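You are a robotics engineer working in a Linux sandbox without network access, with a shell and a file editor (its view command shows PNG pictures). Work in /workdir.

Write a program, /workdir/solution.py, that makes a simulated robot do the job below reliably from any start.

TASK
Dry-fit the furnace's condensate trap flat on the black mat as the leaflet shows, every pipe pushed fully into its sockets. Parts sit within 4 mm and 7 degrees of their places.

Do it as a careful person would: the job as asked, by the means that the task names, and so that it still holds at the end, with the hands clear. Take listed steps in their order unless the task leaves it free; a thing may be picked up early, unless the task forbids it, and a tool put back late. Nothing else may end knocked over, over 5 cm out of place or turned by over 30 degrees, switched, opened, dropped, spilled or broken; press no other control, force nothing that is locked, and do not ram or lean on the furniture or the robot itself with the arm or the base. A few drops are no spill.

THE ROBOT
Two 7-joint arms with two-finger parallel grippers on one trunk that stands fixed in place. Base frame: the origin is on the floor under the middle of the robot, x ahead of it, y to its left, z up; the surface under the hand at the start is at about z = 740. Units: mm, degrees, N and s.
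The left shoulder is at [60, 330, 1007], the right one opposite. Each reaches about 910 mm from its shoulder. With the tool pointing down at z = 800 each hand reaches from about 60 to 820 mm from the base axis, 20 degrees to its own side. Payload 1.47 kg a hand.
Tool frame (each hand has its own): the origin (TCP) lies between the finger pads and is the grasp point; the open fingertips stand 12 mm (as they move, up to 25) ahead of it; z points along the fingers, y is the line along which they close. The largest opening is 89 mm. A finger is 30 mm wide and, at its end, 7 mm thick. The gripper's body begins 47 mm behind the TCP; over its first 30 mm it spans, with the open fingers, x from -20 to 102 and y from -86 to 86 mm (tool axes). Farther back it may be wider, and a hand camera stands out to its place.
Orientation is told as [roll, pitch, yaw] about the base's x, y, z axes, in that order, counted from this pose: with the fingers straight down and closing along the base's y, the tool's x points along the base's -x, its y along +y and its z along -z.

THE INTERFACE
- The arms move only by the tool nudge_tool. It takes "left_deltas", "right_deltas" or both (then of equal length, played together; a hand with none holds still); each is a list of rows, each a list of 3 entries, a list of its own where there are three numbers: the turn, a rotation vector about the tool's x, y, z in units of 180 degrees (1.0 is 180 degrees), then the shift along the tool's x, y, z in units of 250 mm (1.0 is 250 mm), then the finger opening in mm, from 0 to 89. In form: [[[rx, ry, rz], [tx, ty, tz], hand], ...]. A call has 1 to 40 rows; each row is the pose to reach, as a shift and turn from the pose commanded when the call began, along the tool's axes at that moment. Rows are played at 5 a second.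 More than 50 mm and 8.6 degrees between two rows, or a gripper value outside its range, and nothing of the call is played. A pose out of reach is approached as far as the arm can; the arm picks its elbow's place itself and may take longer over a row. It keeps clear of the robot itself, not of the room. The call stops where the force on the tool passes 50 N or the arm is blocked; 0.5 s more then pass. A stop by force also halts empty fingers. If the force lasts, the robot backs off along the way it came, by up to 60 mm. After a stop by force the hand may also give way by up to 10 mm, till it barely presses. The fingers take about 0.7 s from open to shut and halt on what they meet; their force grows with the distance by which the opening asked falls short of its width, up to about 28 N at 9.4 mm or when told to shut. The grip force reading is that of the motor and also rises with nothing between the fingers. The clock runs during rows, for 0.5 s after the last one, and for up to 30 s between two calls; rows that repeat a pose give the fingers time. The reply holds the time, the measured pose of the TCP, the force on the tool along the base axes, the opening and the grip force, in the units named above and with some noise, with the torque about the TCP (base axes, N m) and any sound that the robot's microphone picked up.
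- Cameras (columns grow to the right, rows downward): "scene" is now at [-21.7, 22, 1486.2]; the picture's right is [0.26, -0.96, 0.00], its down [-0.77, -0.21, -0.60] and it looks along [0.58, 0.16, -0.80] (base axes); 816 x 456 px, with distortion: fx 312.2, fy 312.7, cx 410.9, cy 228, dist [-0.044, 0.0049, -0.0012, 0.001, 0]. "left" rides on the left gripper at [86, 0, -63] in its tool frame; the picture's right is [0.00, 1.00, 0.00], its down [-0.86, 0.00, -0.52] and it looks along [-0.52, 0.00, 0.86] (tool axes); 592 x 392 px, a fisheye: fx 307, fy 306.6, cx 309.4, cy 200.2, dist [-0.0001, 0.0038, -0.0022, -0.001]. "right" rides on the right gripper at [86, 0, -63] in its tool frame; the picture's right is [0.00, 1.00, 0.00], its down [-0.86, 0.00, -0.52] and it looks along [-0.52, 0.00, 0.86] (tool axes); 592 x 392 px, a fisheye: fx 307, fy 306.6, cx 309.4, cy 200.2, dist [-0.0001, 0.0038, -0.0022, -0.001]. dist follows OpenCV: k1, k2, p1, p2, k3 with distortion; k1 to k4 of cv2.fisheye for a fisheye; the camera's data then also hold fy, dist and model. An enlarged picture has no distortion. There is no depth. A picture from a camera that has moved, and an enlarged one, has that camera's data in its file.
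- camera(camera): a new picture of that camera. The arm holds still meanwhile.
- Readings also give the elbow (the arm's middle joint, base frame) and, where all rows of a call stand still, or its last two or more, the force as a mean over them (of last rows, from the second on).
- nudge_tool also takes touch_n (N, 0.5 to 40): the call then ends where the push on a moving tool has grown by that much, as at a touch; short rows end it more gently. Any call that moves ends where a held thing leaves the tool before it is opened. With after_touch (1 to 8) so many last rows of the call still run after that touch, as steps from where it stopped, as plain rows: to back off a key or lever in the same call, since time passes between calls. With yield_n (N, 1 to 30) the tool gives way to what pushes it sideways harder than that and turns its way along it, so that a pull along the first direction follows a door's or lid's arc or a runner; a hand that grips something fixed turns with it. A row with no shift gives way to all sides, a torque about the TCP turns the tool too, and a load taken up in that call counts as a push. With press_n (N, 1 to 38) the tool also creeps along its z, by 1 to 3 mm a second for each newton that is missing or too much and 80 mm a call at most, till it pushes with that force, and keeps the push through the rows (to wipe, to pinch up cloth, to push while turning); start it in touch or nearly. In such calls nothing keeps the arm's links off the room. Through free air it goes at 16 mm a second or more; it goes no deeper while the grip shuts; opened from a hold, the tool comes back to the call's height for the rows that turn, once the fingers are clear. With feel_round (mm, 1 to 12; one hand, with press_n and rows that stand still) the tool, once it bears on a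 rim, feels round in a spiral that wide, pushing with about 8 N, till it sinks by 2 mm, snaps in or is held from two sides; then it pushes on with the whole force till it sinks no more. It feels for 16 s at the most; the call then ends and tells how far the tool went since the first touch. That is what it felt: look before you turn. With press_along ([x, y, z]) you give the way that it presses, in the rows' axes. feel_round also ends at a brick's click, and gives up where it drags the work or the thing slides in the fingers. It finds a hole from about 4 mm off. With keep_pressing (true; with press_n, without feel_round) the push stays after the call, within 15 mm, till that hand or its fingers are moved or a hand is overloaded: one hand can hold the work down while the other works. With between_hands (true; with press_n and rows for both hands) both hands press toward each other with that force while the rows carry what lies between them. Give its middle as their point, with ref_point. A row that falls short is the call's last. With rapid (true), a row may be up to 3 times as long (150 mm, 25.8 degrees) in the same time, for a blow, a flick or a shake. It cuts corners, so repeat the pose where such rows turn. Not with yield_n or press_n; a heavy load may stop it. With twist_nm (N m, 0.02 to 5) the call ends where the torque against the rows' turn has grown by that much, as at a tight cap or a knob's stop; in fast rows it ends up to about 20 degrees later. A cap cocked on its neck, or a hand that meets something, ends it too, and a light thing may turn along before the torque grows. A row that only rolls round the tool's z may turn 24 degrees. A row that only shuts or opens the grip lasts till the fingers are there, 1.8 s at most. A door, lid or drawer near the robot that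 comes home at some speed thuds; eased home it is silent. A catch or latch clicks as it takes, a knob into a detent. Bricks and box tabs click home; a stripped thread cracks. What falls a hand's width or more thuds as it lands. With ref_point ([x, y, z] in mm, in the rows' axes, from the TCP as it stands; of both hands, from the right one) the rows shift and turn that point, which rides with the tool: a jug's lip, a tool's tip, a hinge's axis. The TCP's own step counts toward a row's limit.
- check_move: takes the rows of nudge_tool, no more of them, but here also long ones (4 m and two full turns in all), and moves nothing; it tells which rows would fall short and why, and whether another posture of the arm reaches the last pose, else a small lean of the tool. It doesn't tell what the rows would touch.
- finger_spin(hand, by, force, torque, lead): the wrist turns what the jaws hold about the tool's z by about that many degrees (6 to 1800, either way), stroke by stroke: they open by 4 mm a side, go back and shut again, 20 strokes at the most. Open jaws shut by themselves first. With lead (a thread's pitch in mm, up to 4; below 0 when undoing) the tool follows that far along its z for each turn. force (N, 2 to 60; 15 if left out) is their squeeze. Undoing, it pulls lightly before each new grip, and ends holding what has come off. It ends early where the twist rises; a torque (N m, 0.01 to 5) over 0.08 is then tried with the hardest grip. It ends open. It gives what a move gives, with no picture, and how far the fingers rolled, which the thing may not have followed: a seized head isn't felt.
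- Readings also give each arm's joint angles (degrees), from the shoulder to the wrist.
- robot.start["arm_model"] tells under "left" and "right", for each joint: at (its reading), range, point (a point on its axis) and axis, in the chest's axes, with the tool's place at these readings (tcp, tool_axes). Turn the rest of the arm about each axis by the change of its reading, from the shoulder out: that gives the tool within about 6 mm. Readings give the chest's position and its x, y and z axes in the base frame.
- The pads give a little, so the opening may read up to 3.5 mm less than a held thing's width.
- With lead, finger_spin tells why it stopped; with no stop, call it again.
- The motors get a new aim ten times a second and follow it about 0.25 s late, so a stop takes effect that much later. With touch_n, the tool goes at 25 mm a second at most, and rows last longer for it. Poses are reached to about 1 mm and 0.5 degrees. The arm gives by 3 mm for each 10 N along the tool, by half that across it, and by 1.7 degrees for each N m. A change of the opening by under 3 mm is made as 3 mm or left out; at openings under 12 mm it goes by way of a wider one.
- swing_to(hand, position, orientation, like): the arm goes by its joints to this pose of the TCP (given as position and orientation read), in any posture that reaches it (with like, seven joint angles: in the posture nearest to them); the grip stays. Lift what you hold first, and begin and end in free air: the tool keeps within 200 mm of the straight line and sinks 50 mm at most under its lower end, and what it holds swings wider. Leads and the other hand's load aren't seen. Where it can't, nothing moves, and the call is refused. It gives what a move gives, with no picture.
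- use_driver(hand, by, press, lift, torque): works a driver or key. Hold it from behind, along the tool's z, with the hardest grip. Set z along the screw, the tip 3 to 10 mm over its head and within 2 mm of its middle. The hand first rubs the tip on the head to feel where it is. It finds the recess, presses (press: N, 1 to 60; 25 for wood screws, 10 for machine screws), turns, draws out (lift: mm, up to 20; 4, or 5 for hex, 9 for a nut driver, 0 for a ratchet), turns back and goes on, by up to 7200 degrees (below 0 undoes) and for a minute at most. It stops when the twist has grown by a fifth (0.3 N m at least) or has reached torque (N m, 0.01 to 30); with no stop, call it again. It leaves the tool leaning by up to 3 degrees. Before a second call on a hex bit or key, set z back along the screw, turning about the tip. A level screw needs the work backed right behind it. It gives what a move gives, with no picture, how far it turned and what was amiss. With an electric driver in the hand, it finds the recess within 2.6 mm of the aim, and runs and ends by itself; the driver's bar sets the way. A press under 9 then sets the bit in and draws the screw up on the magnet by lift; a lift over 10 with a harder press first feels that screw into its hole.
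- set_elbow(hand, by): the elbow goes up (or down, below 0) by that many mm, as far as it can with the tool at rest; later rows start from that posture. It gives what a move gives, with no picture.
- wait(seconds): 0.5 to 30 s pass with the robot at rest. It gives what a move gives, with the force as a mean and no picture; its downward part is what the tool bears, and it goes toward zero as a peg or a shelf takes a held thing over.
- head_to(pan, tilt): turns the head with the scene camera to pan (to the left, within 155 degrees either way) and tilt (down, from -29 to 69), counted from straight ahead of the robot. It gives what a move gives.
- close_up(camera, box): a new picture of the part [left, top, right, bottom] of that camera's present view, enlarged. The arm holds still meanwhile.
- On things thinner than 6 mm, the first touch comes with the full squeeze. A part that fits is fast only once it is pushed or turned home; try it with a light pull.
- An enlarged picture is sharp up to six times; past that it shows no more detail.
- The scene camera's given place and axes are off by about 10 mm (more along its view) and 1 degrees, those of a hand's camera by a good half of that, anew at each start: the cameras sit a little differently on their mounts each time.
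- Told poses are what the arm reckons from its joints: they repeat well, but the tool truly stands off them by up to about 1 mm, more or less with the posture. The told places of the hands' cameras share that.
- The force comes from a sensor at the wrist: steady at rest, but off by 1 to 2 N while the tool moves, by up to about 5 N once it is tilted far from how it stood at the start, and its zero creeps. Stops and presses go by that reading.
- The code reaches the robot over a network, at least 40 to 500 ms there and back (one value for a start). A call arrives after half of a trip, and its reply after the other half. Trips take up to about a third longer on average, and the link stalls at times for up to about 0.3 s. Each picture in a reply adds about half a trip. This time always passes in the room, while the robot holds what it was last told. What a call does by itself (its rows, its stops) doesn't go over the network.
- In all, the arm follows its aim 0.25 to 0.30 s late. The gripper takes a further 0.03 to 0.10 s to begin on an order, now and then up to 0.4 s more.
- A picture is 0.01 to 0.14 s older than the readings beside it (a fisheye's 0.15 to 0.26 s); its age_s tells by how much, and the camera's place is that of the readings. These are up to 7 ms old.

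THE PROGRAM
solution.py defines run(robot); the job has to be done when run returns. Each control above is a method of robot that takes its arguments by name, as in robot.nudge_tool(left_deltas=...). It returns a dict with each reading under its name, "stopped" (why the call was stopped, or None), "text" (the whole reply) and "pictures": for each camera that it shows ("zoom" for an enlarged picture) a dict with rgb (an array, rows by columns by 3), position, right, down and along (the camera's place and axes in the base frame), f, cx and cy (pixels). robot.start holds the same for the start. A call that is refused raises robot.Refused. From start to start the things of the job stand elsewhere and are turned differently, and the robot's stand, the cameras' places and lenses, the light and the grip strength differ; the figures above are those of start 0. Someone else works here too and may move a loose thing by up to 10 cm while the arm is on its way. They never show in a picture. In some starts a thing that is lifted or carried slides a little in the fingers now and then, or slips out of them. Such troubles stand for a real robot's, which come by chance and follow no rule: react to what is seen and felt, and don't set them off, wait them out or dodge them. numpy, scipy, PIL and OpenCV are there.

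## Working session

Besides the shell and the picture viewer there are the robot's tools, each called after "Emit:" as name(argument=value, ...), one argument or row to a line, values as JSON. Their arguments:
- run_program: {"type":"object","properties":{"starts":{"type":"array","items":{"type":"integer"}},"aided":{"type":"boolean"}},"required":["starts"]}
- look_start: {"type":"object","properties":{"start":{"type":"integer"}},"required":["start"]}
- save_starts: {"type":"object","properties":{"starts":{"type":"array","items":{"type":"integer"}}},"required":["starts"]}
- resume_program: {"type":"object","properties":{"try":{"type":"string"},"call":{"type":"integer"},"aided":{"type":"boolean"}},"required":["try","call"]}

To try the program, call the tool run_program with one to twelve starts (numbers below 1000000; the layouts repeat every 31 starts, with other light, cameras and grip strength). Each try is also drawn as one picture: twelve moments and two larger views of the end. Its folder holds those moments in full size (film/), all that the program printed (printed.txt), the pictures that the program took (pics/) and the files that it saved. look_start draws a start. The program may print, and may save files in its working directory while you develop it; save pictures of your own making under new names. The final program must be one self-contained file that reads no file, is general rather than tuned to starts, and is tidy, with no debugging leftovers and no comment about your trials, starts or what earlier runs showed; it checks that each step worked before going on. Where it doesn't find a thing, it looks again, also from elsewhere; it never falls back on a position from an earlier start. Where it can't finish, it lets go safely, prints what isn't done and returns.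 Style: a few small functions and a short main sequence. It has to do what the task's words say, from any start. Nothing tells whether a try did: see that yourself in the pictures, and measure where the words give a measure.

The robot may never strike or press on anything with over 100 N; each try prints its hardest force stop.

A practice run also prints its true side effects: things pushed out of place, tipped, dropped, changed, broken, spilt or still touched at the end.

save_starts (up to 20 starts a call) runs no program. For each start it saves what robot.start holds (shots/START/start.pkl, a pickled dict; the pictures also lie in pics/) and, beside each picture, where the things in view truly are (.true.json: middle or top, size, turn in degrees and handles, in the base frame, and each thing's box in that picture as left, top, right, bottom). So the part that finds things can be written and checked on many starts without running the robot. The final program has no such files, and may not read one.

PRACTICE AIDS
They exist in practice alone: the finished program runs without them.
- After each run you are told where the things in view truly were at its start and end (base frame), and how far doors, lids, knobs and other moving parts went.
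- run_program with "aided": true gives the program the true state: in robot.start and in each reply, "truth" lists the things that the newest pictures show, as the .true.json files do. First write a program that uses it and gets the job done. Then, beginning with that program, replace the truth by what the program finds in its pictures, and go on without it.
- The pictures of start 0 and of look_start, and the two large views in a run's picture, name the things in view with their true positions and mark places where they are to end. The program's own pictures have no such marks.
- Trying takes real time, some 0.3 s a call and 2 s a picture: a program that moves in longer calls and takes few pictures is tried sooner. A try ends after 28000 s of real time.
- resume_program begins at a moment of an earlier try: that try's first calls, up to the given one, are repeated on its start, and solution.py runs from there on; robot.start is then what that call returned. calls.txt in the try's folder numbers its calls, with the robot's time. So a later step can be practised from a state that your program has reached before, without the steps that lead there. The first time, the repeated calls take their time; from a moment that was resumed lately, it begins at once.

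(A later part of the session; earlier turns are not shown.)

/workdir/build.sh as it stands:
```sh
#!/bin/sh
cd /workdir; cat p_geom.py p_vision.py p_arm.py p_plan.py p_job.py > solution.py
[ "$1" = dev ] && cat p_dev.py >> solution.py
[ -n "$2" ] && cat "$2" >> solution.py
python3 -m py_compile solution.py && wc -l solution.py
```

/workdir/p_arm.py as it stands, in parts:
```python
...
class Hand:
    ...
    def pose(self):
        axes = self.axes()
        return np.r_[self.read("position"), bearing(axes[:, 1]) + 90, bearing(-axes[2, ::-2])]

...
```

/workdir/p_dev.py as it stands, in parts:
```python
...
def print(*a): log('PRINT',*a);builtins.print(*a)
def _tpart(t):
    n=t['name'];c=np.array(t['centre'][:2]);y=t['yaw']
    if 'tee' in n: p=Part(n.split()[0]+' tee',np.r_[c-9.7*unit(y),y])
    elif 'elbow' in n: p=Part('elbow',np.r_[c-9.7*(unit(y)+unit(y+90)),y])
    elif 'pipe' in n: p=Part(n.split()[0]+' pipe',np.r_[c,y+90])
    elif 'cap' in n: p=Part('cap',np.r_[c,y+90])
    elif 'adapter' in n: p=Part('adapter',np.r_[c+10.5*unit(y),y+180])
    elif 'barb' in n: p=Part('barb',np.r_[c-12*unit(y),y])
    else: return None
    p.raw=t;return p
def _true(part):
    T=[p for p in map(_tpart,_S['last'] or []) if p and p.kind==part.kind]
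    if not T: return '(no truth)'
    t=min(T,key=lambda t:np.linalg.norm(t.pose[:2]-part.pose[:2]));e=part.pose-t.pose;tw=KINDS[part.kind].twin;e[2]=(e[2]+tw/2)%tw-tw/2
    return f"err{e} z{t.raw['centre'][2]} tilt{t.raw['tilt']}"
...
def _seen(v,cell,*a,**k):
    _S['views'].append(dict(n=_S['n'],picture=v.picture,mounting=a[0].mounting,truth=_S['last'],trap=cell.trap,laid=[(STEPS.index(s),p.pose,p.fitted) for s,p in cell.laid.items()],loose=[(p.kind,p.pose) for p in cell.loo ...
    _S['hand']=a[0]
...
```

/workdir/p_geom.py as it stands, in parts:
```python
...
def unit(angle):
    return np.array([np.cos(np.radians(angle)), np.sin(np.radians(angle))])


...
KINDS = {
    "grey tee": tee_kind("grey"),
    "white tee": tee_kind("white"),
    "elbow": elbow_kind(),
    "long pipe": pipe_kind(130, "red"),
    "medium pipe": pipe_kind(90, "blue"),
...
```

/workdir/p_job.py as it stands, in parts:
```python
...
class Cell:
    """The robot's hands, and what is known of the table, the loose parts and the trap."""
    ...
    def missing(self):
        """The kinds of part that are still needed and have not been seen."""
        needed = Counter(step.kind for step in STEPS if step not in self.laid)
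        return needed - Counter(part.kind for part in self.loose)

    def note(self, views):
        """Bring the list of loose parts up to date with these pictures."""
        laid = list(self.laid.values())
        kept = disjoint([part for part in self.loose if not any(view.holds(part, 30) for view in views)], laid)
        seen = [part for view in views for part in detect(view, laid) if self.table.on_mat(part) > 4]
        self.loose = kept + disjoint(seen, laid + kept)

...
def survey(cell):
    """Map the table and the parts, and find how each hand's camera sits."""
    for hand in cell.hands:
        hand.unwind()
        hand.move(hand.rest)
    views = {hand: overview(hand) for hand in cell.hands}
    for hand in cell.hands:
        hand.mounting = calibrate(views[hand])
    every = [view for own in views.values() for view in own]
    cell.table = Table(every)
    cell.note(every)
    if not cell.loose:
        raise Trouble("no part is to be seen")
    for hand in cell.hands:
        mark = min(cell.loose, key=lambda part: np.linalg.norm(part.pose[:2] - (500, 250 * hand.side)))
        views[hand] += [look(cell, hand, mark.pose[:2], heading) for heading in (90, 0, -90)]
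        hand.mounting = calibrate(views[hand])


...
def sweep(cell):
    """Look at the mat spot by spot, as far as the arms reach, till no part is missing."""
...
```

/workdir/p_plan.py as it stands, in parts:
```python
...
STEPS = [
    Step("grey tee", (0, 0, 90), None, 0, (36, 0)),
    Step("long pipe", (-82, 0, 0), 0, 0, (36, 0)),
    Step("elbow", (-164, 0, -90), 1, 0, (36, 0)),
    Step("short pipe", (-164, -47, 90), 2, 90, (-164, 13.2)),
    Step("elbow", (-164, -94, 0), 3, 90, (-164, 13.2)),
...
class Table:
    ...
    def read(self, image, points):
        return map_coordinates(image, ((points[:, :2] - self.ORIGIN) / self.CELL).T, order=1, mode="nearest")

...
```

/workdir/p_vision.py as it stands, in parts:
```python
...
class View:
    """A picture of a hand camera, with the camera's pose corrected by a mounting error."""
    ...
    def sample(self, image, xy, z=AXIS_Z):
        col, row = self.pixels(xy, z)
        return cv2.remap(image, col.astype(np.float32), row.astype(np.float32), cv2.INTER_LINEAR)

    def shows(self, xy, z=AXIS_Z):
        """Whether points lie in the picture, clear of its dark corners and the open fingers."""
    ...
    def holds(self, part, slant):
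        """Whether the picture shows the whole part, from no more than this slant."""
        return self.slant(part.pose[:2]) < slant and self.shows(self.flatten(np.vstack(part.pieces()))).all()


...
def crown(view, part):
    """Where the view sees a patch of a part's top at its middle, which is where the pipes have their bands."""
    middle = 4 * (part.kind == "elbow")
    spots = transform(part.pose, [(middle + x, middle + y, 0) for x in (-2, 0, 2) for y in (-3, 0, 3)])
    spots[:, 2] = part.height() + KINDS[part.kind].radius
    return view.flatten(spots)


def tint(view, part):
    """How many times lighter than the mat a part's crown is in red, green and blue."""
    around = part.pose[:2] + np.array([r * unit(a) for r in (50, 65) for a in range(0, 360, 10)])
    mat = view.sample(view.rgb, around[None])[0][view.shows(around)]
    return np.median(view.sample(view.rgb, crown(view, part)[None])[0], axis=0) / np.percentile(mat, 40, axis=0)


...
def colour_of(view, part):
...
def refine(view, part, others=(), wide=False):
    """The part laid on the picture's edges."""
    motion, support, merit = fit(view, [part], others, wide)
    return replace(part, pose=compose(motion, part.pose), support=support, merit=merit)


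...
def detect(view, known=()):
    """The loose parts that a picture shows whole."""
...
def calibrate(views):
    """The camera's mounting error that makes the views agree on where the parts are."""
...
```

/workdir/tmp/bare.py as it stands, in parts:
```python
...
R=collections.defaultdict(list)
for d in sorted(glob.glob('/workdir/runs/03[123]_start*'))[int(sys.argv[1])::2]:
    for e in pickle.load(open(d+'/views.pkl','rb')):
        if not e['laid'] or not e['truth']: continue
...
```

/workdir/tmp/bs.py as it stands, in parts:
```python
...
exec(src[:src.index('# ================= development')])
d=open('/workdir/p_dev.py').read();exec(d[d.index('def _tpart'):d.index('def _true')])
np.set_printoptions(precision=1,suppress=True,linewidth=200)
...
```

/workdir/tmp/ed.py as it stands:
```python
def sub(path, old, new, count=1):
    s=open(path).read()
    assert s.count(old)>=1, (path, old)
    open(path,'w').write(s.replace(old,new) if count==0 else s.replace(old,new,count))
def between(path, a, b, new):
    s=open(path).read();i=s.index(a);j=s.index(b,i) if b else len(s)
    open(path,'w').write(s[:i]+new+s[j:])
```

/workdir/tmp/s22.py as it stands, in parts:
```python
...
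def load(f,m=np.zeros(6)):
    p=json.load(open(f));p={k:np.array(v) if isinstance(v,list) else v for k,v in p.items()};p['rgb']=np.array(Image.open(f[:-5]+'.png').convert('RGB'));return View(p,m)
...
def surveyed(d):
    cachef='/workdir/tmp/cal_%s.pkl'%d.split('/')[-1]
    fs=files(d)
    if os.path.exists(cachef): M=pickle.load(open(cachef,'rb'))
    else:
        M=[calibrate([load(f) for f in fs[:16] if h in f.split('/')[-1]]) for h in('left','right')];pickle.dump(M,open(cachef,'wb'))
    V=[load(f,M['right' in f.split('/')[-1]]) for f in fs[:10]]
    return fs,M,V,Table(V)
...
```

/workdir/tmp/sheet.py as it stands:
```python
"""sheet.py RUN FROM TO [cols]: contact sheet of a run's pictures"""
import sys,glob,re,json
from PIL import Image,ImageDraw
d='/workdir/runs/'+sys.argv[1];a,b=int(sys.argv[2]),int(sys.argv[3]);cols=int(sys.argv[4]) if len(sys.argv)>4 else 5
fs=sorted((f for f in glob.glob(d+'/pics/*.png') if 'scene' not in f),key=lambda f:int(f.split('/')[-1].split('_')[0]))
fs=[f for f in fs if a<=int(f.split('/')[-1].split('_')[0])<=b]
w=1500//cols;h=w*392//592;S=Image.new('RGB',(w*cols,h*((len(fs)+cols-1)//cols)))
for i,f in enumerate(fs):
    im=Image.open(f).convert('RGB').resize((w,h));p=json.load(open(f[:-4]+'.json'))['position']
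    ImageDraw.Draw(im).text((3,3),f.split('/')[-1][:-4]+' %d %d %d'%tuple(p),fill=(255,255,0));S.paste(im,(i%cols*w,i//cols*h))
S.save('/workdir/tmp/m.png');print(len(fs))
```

View /workdir/tmp/m.png

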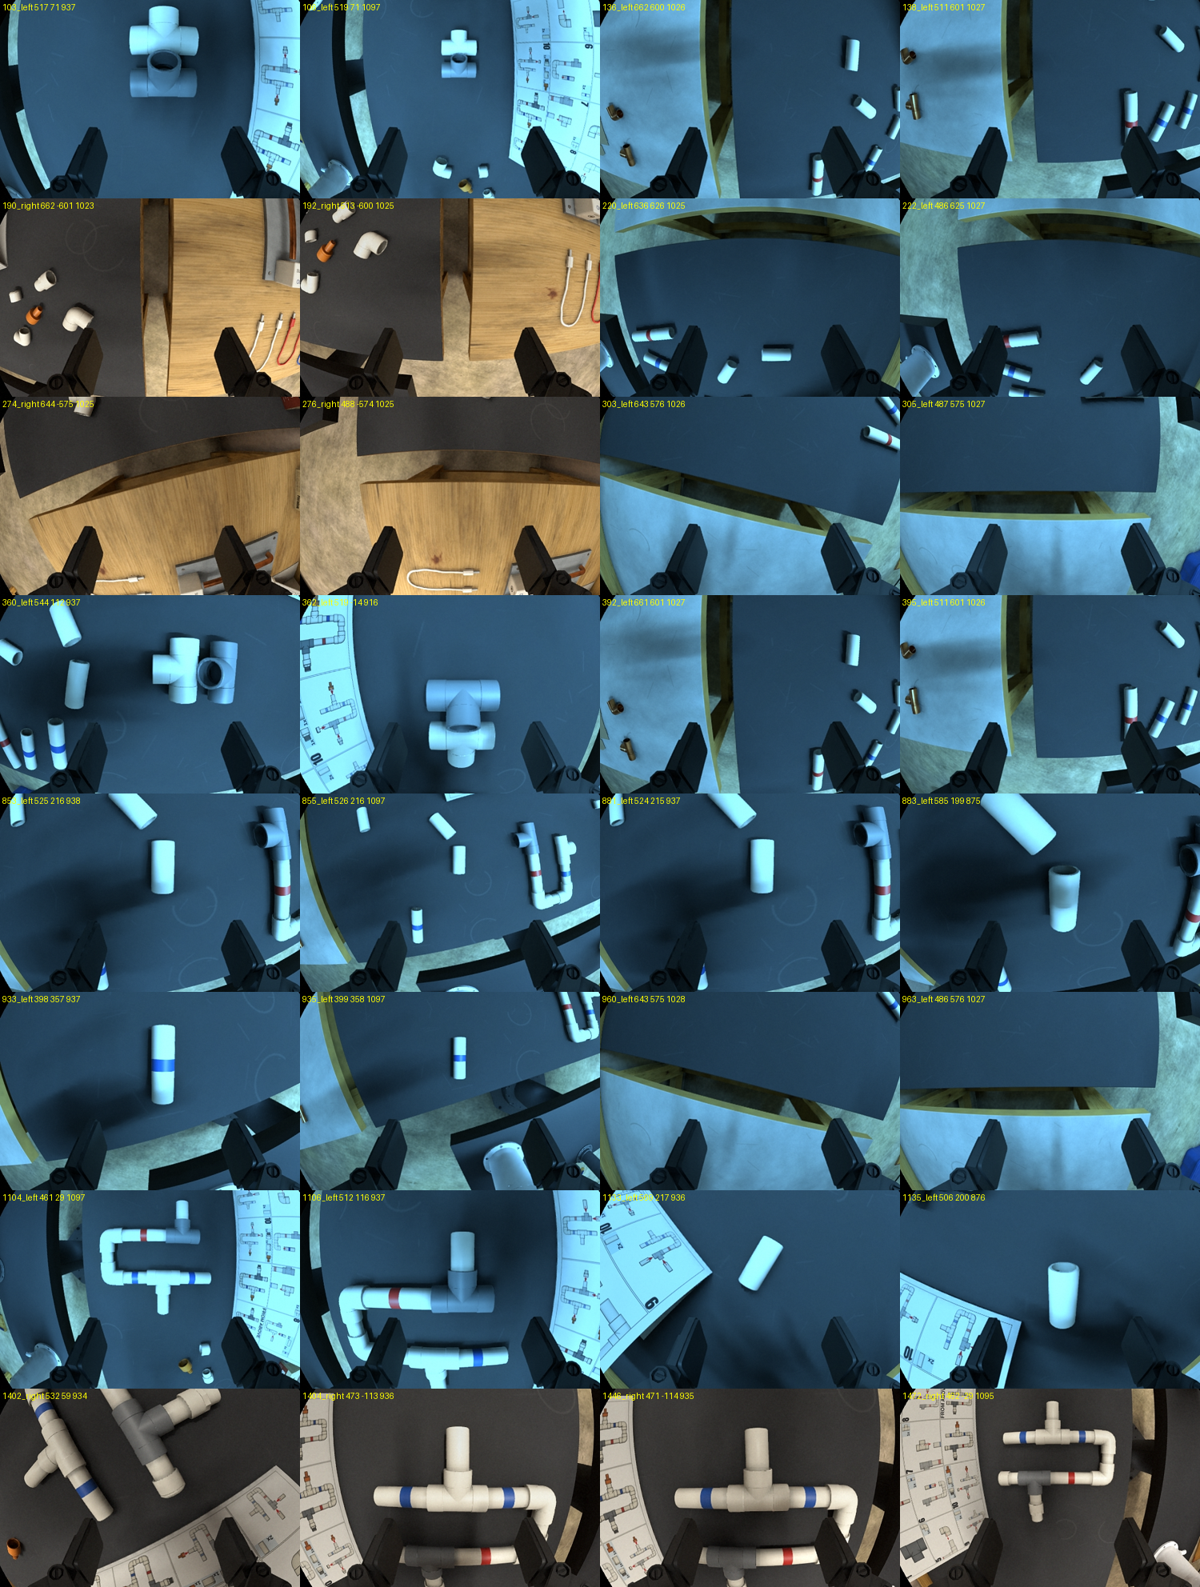

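```bash
cd /workdir; cat > tmp/s30.py <<'E'
exec(open('/workdir/tmp/s22.py').read().split("if __name__")[0])
np.set_printoptions(precision=2)
d='/workdir/runs/036_start30'
fs,M,V,T=surveyed(d);print(M)
pic=lambda n:[load(f,M['right' in f.split('/')[-1]]) for f in fs if f.split('/')[-1].startswith('%03d_'%n)][0]
real=recognised
recognised=lambda view,part: part.support>0.8 and view.holds(part,45)
for n in(8,10,15,17,18,103,360,853,855,881,933,935):
    try: v=pic(n)
    except IndexError: continue
    for p in detect(v):
        top=np.median(v.sample(v.rgb,crown(v,p)[None])[0],axis=0);t=tint(v,p)
        print(n,p.kind,p.pose.round(),'s%.2f'%p.support,'top',top.round(),'mat',(top/t).round(),'tint',t,colour_of(v,p),'' if real(v,p) else 'REJECTED')
E
OMP_NUM_THREADS=1 python3 tmp/s30.py
```

```text
[array([-7.  ,  5.32,  4.09, -0.07,  0.42, -0.11]), array([-2.93,  3.6 , -0.5 , -0.13,  0.7 ,  0.07])]
8 long pipe [381. 452.  10.] s0.94 top [126.  81. 100.] mat [33. 61. 82.] tint [3.87 1.34 1.21] red 
8 short pipe [562. 364.  62.] s0.99 top [160. 255. 255.] mat [37. 68. 92.] tint [4.36 3.76 2.76] white 
8 short pipe [673. 417.  -2.] s0.97 top [142. 232. 255.] mat [30. 56. 76.] tint [4.76 4.15 3.35] white 
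8 short pipe [502. 222. 164.] s0.97 top [168. 255. 255.] mat [ 41.  75. 100.] tint [4.1  3.4  2.55] orange REJECTED
8 medium pipe [377. 365. 161.] s0.86 top [ 52. 133. 254.] mat [37. 68. 92.] tint [1.42 1.96 2.77] blue 
8 short pipe [584. 236.  26.] s0.84 top [167. 255. 255.] mat [39. 71. 96.] tint [4.3  3.59 2.65] orange REJECTED
10 medium pipe [402. 280. 168.] s0.96 top [ 58. 145. 254.] mat [ 42.  76. 102.] tint [1.38 1.91 2.49] blue 
10 medium pipe [376. 365. 161.] s0.93 top [ 40. 117. 252.] mat [37. 68. 91.] tint [1.07 1.72 2.77] blue 
10 short pipe [585. 237.  25.] s1.00 top [171. 255. 255.] mat [37. 68. 92.] tint [4.65 3.77 2.77] orange REJECTED
10 short pipe [563. 364.  62.] s0.98 top [153. 251. 255.] mat [35. 64. 87.] tint [4.44 3.95 2.95] white 
10 short pipe [502. 222. 164.] s0.94 top [172. 255. 255.] mat [ 42.  77. 103.] tint [4.1  3.31 2.48] orange REJECTED
15 long pipe [381. 452.  10.] s0.94 top [148.  86. 102.] mat [ 42.  76. 102.] tint [3.57 1.14 1.01] red 
15 short pipe [563. 364.  62.] s1.00 top [169. 255. 255.] mat [ 40.  74. 100.] tint [4.2  3.46 2.56] orange REJECTED
15 short pipe [673. 417.  -2.] s0.97 top [161. 255. 255.] mat [35. 65. 88.] tint [4.55 3.91 2.89] white 
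15 medium pipe [376. 365. 161.] s0.88 top [ 56. 143. 255.] mat [ 43.  78. 104.] tint [1.3  1.83 2.45] blue 
15 short pipe [388. 283. 169.] s0.83 top [176. 255. 255.] mat [ 45.  81. 109.] tint [3.88 3.14 2.34] orange REJECTED
18 short pipe [585. 237.  26.] s0.99 top [156. 254. 255.] mat [33. 62. 85.] tint [4.69 4.1  3.  ] white 
18 grey tee [520.  84.  90.] s0.85 top [161. 255. 255.] mat [39. 72. 97.] tint [4.13 3.56 2.64] white REJECTED
18 short pipe [502. 222. 164.] s0.92 top [160. 255. 255.] mat [37. 69. 93.] tint [4.3  3.7  2.74] white 
103 grey tee [519.  86.  90.] s0.90 top [132. 215. 254.] mat [37. 67. 90.] tint [3.57 3.19 2.82] white REJECTED
360 short pipe [503. 223. 164.] s1.00 top [ 94. 151. 177.] mat [20. 39. 52.] tint [4.74 3.91 3.38] white 
360 short pipe [584. 237.  26.] s0.98 top [160. 254. 255.] mat [34. 62. 84.] tint [4.75 4.1  3.04] white 
360 grey tee [519.  86.  90.] s0.89 top [169. 255. 255.] mat [ 42.  78. 105.] tint [3.98 3.28 2.42] orange REJECTED
853 short pipe [502. 222. 164.] s1.00 top [171. 255. 255.] mat [ 41.  75. 100.] tint [4.12 3.42 2.55] orange REJECTED
855 medium pipe [376. 365. 161.] s1.00 top [ 44. 126. 254.] mat [42. 75. 98.] tint [1.04 1.67 2.6 ] blue 
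855 short pipe [673. 417.  -1.] s0.99 top [154. 252. 255.] mat [34. 63. 85.] tint [4.54 3.99 3.  ] white 
855 short pipe [503. 222. 164.] s1.00 top [175. 255. 255.] mat [ 44.  80. 108.] tint [3.93 3.17 2.37] orange REJECTED
855 short pipe [585. 237.  25.] s1.00 top [171. 255. 255.] mat [39. 71. 97.] tint [4.36 3.57 2.63] orange REJECTED
855 medium pipe [429.  49.  -1.] s0.83 top [180. 174. 219.] mat [ 48.  86. 116.] tint [3.71 2.02 1.89] red REJECTED
881 short pipe [502. 222. 164.] s1.00 top [161. 255. 255.] mat [38. 70. 94.] tint [4.2  3.64 2.71] white 
933 medium pipe [376. 365. 161.] s0.99 top [ 69. 159. 255.] mat [ 41.  75. 102.] tint [1.67 2.11 2.5 ] grey REJECTED
935 medium pipe [376. 365. 161.] s0.98 top [ 70. 155. 255.] mat [39. 72. 96.] tint [1.8  2.17 2.65] grey REJECTED
```

```bash
cd /workdir; cat > tmp/col.py <<'E'
exec(open('/workdir/tmp/s22.py').read().split("if __name__")[0])
src=open('/workdir/p_dev.py').read();exec(src[src.index('def _tpart'):src.index('def _true')])
R=[]
for d in sorted(glob.glob('/workdir/runs/03[123]_start*'))[int(sys.argv[1])::2]:
    for e in pickle.load(open(d+'/views.pkl','rb'))[::2]:
        v=View(e['picture'],e['mounting'])
        for p in map(_tpart,e['truth'] or []):
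            if not p or not v.holds(p,37) or p.raw['centre'][2] not in(753,757): continue
            if any(np.linalg.norm(p.pose[:2]-pose[:2])<20 for _,pose,f in e['laid'] if f): continue
            p=refine(v,p)
            if p.support<.8: continue
            top=np.median(v.sample(v.rgb,crown(v,p)[None])[0],axis=0);R.append((p.kind,top,top/tint(v,p),d[-11:]))
pickle.dump(R,open('/workdir/tmp/col%s.pkl'%sys.argv[1],'wb'))
E
export OMP_NUM_THREADS=1; time (python3 tmp/col.py 0 & python3 tmp/col.py 1; wait); python3 - <<'E'
import pickle,numpy as np
np.set_printoptions(precision=2,suppress=True,linewidth=200)
R=sum((pickle.load(open('/workdir/tmp/col%d.pkl'%i,'rb')) for i in(0,1)),[])
for k in sorted({r[0] for r in R}):
    top=np.array([r[1] for r in R if r[0]==k]);mat=np.array([r[2] for r in R if r[0]==k]);t=top/mat;u=top.max(1)<245
    q=lambda x:np.percentile(x,[0,1,50,99,100])
    print(k,len(t),'clipped %.2f'%(1-u.mean()),'\n  max',q(t.max(1)),'green',q(t[:,1]),'\n  unclipped b/r',q(t[u,2]/t[u,0]),'g/r',q(t[u,1]/t[u,0]),'g/b',q(t[u,1]/t[u,2]))
mat=np.array([r[2] for r in R]);print('mat min channel',np.percentile(mat.min(1),[0,50,99,100]),'max channel',np.percentile(mat.max(1),[0,50,99,100]))
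E
```

```text
adapter 63 clipped 0.40 
  max [3.58 3.59 4.08 4.64 4.66] green [3.35 3.35 4.05 4.64 4.66] 
  unclipped b/r [0.89 0.9  0.97 1.16 1.16] g/r [0.97 0.97 1.01 1.09 1.09] g/b [0.93 0.93 1.04 1.09 1.09]
barb 138 clipped 0.36 
  max [2.82 2.9  3.57 4.2  4.35] green [1.75 1.78 2.33 2.71 2.74] 
  unclipped b/r [0.25 0.25 0.36 0.47 0.47] g/r [0.6  0.6  0.64 0.71 0.71] g/b [1.48 1.49 1.78 2.4  2.41]
cap 194 clipped 0.56 
  max [3.02 3.2  3.95 4.47 4.72] green [2.79 3.01 3.92 4.47 4.7 ] 
  unclipped b/r [0.82 0.84 0.94 1.15 1.16] g/r [0.92 0.95 1.   1.08 1.09] g/b [0.93 0.93 1.06 1.12 1.13]
elbow 204 clipped 0.52 
  max [3.08 3.19 3.98 5.01 5.36] green [2.95 3.06 3.93 5.01 5.36] 
  unclipped b/r [0.9  0.9  0.96 1.17 1.19] g/r [0.97 0.97 1.01 1.11 1.11] g/b [0.93 0.93 1.05 1.1  1.1 ]
grey tee 59 clipped 0.00 
  max [1.85 1.91 2.23 2.79 2.89] green [1.85 1.91 2.2  2.78 2.89] 
  unclipped b/r [0.98 0.99 1.03 1.05 1.05] g/r [1.   1.   1.03 1.05 1.05] g/b [0.98 0.98 1.   1.03 1.03]
long pipe 41 clipped 0.15 
  max [2.86 2.89 3.41 3.73 3.74] green [1.14 1.21 1.62 1.89 1.94] 
  unclipped b/r [0.36 0.36 0.44 0.58 0.6 ] g/r [0.39 0.4  0.45 0.6  0.61] g/b [1.03 1.03 1.06 1.1  1.1 ]
medium pipe 205 clipped 0.01 
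  max [1.92 2.52 3.17 3.68 4.1 ] green [1.16 1.55 1.95 2.33 2.38] 
  unclipped b/r [1.92 1.94 2.28 2.88 3.08] g/r [1.19 1.29 1.4  1.59 1.66] g/b [0.54 0.55 0.61 0.66 0.67]
short pipe 311 clipped 0.41 
  max [2.89 3.29 4.   4.82 5.27] green [2.82 3.22 3.95 4.74 5.27] 
  unclipped b/r [0.87 0.88 0.93 1.09 1.18] g/r [0.96 0.96 0.99 1.07 1.09] g/b [0.93 0.98 1.06 1.11 1.12]
white tee 160 clipped 0.57 
  max [3.24 3.39 3.99 4.67 4.72] green [3.16 3.26 3.93 4.66 4.71] 
  unclipped b/r [0.9  0.9  0.97 1.16 1.17] g/r [0.97 0.97 1.   1.1  1.1 ] g/b [0.92 0.93 1.04 1.09 1.1 ]
mat min channel [31.11 57.76 76.4  84.09] max channel [35.38 63.74 84.55 94.46]
real	0m16.571s
user	0m30.163s
sys	0m2.115s
```

```bash
cd /workdir; python3 - <<'E'
exec(open('/workdir/tmp/ed.py').read())
between('p_vision.py','def tint','def footprint','''def tint(view, part):
    """How many times lighter than the mat a part's crown is in red, green and blue, and which are washed out."""
    top = np.median(view.sample(view.rgb, crown(view, part)[None])[0], axis=0)
    around = part.pose[:2] + np.array([r * unit(a) for r in (50, 65) for a in range(0, 360, 10)])
    mat = view.sample(view.rgb, around[None])[0][view.shows(around)]
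    return top / np.percentile(mat, 40, axis=0), top > 245


def is_gone(view, part):
    """Whether the picture shows the bare mat where a part should be."""
    return view.shows(crown(view, part)).all() and tint(view, part)[0].max() < 1.35


def colour_of(view, part):
    """The colour of a part's crown. A washed-out channel is lighter than it reads."""
    gains, washed_out = tint(view, part)
    red, green, blue = np.where(washed_out, gains.max(), gains)
    if blue > 1.5 * red or washed_out[2] and gains[1] > 1.15 * red:
        return "blue"
    if red > 1.6 * blue:
        return "orange" if green > 1.3 * blue else "red"
    return "white" if gains.max() > 3.15 or washed_out.all() else "grey"


''')
E
cat > tmp/col2.py <<'E'
exec(open('/workdir/tmp/s22.py').read().split("if __name__")[0])
A,B=(pickle.load(open('/workdir/tmp/bare%d.pkl'%i,'rb')) for i in(0,1))
for k in('grey tee','white tee'): print(k,'max tint',np.percentile([x[0] for x in A[k]+B[k] if x[5]],[0,1,50,99,99.9,100]).round(2).tolist())
R=sum((pickle.load(open('/workdir/tmp/col%d.pkl'%i,'rb')) for i in(0,1)),[])
def old(t):
    r,g,b=t
    return 'blue' if b>1.5*r else ('orange' if g>1.3*b else 'red') if r>1.6*b else 'white' if g>3.15 else 'grey'
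ok=lambda s,k:s==KINDS[k].colour or (s,KINDS[k].colour)==('grey','white') and 'tee' not in k
for cast in(None,(41,75,100),(48,86,116),(100,75,45),(115,85,55),(60,100,60),(95,55,95),(88,88,88),(95,95,95)):
    bad=[Counter(),Counter()];n=0
    for k,top,mat,d in R:
        if cast:
            if top.max()>=245: continue
            top=np.minimum(top/mat*cast,255);mat=np.array(cast,float)
        n+=1;tint=lambda v,p:(top/mat,top>245)
        bad[0][k]+=not ok(old(top/mat),k);bad[1][k]+=not ok(colour_of(0,0),k)
    print(cast,n,'old',sum(bad[0].values()),'new',dict(+bad[1]))
E
OMP_NUM_THREADS=1 python3 tmp/col2.py
```

```text
grey tee max tint [1.77, 1.92, 2.4, 2.95, 3.08, 3.14]
white tee max tint [3.09, 3.35, 4.2, 5.07, 5.28, 5.44]
None 1375 old 0 new {}
(41, 75, 100) 856 old 200 new {}
(48, 86, 116) 856 old 487 new {'white tee': 2}
(100, 75, 45) 856 old 271 new {'barb': 11, 'long pipe': 8}
(115, 85, 55) 856 old 495 new {'barb': 18, 'long pipe': 28}
(60, 100, 60) 856 old 69 new {}
(95, 55, 95) 856 old 8 new {'barb': 5, 'long pipe': 3}
(88, 88, 88) 856 old 69 new {'grey tee': 1}
(95, 95, 95) 856 old 77 new {'barb': 5, 'grey tee': 2, 'long pipe': 3}
```

```bash
cd /workdir; python3 - <<'E'
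exec(open('/workdir/tmp/ed.py').read())
sub('p_vision.py','''    if red > 1.6 * blue:
        return "orange" if green > 1.3 * blue else "red"
''','''    if green > 1.3 * blue:
        return "orange"
    if red > 1.6 * blue or washed_out[0] and blue < 2:
        return "red"
''')
E
export OMP_NUM_THREADS=1; python3 tmp/col2.py | tail -9; sed -i 's/t=tint(v,p)/t=tint(v,p)[0]/' tmp/s30.py; python3 tmp/s30.py | grep -E "REJ|tee" | cut -c1-150; grep -n "tint(" tmp/*.py p_*.py | cut -c1-60; grep -n "colour_of\|tint" tmp/mock.py | head
```

```text
None 1375 old 0 new {}
(41, 75, 100) 856 old 200 new {}
(48, 86, 116) 856 old 487 new {'white tee': 2}
(100, 75, 45) 856 old 271 new {}
(115, 85, 55) 856 old 495 new {}
(60, 100, 60) 856 old 69 new {}
(95, 55, 95) 856 old 8 new {}
(88, 88, 88) 856 old 69 new {'grey tee': 1}
(95, 95, 95) 856 old 77 new {'grey tee': 2}
18 grey tee [520.  84.  90.] s0.85 top [161. 255. 255.] mat [39. 72. 97.] tint [4.13 3.56 2.64] white REJECTED
103 grey tee [519.  86.  90.] s0.90 top [132. 215. 254.] mat [37. 67. 90.] tint [3.57 3.19 2.82] white REJECTED
360 grey tee [519.  86.  90.] s0.89 top [169. 255. 255.] mat [ 42.  78. 105.] tint [3.98 3.28 2.42] white REJECTED
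855 medium pipe [429.  49.  -1.] s0.83 top [180. 174. 219.] mat [ 48.  86. 116.] tint [3.71 2.02 1.89] red REJECTED
tmp/bare.py:15:            R[p.kind].append((float(tint(v,p)
tmp/col.py:12:            top=np.median(v.sample(v.rgb,crown
tmp/s30.py:12:        top=np.median(v.sample(v.rgb,crown(v,p
tmp/s53.py:11:    g=c.laid[STEPS[0]];print(n,c.trap,'G',g.po
tmp/s53.py:15:    v=pic(n);p=Part('white tee',np.array([591.
p_vision.py:134:def tint(view, part):
p_vision.py:144:    return view.shows(crown(view, part)).all
p_vision.py:149:    gains, washed_out = tint(view, part)
```

```bash
cd /workdir; python3 - <<'E'
exec(open('/workdir/tmp/ed.py').read())
sub('p_job.py','''        hand.mounting = calibrate(views[hand])


def examine''','''        hand.mounting = calibrate(views[hand])
    sweep(cell)


def examine''')
E
cat > tmp/surv2.py <<'E'
exec(open('/workdir/tmp/s22.py').read().split("if __name__")[0])
for name in sys.argv[1:]:
    fs,M,V,T=surveyed('/workdir/runs/'+name)
    c=Cell.__new__(Cell);c.table=T;c.laid={};c.loose=[];c.note(V)
    print(name,len(c.loose),'missing',dict(c.missing()),'extra',dict(Counter(p.kind for p in c.loose)-Counter(s.kind for s in STEPS)),flush=True)
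E
export OMP_NUM_THREADS=1; ./build.sh dev; (timeout 500 python3 tmp/mock.py 5 > tmp/mk5.txt 2>&1 & timeout 400 python3 tmp/surv2.py 036_start30 036_start149 036_start53 034_start{16,17,18,19,20,21,23,24,25,26,27}; wait); tail -5 tmp/mk5.txt | cut -c1-300; ./build.sh
```

```text
1625 solution.py
036_start30 14 missing {} extra {}
036_start149 15 missing {'long pipe': 1} extra {'short pipe': 2}
036_start53 14 missing {} extra {}
034_start16 14 missing {} extra {}
034_start17 14 missing {} extra {}
034_start18 14 missing {} extra {}
034_start19 14 missing {} extra {}
034_start20 14 missing {} extra {}
034_start21 14 missing {} extra {}
034_start23 14 missing {} extra {}
034_start24 14 missing {} extra {}
034_start25 14 missing {} extra {}
034_start26 14 missing {} extra {}
MOCK 5 OK 14 t1574 edge 401 [854.8  85.5  -8.6] {' carry': 15}
1515 solution.py
```

```bash
cd /workdir; awk 'length>120' solution.py | wc -l; grep -c "_Spy" solution.py; mkdir -p old/v037; cp p_*.py solution.py old/v037/; md5sum solution.py
```

```text
0
0
6fda0ec260c3bd5befa14bee21159b62  solution.py
```

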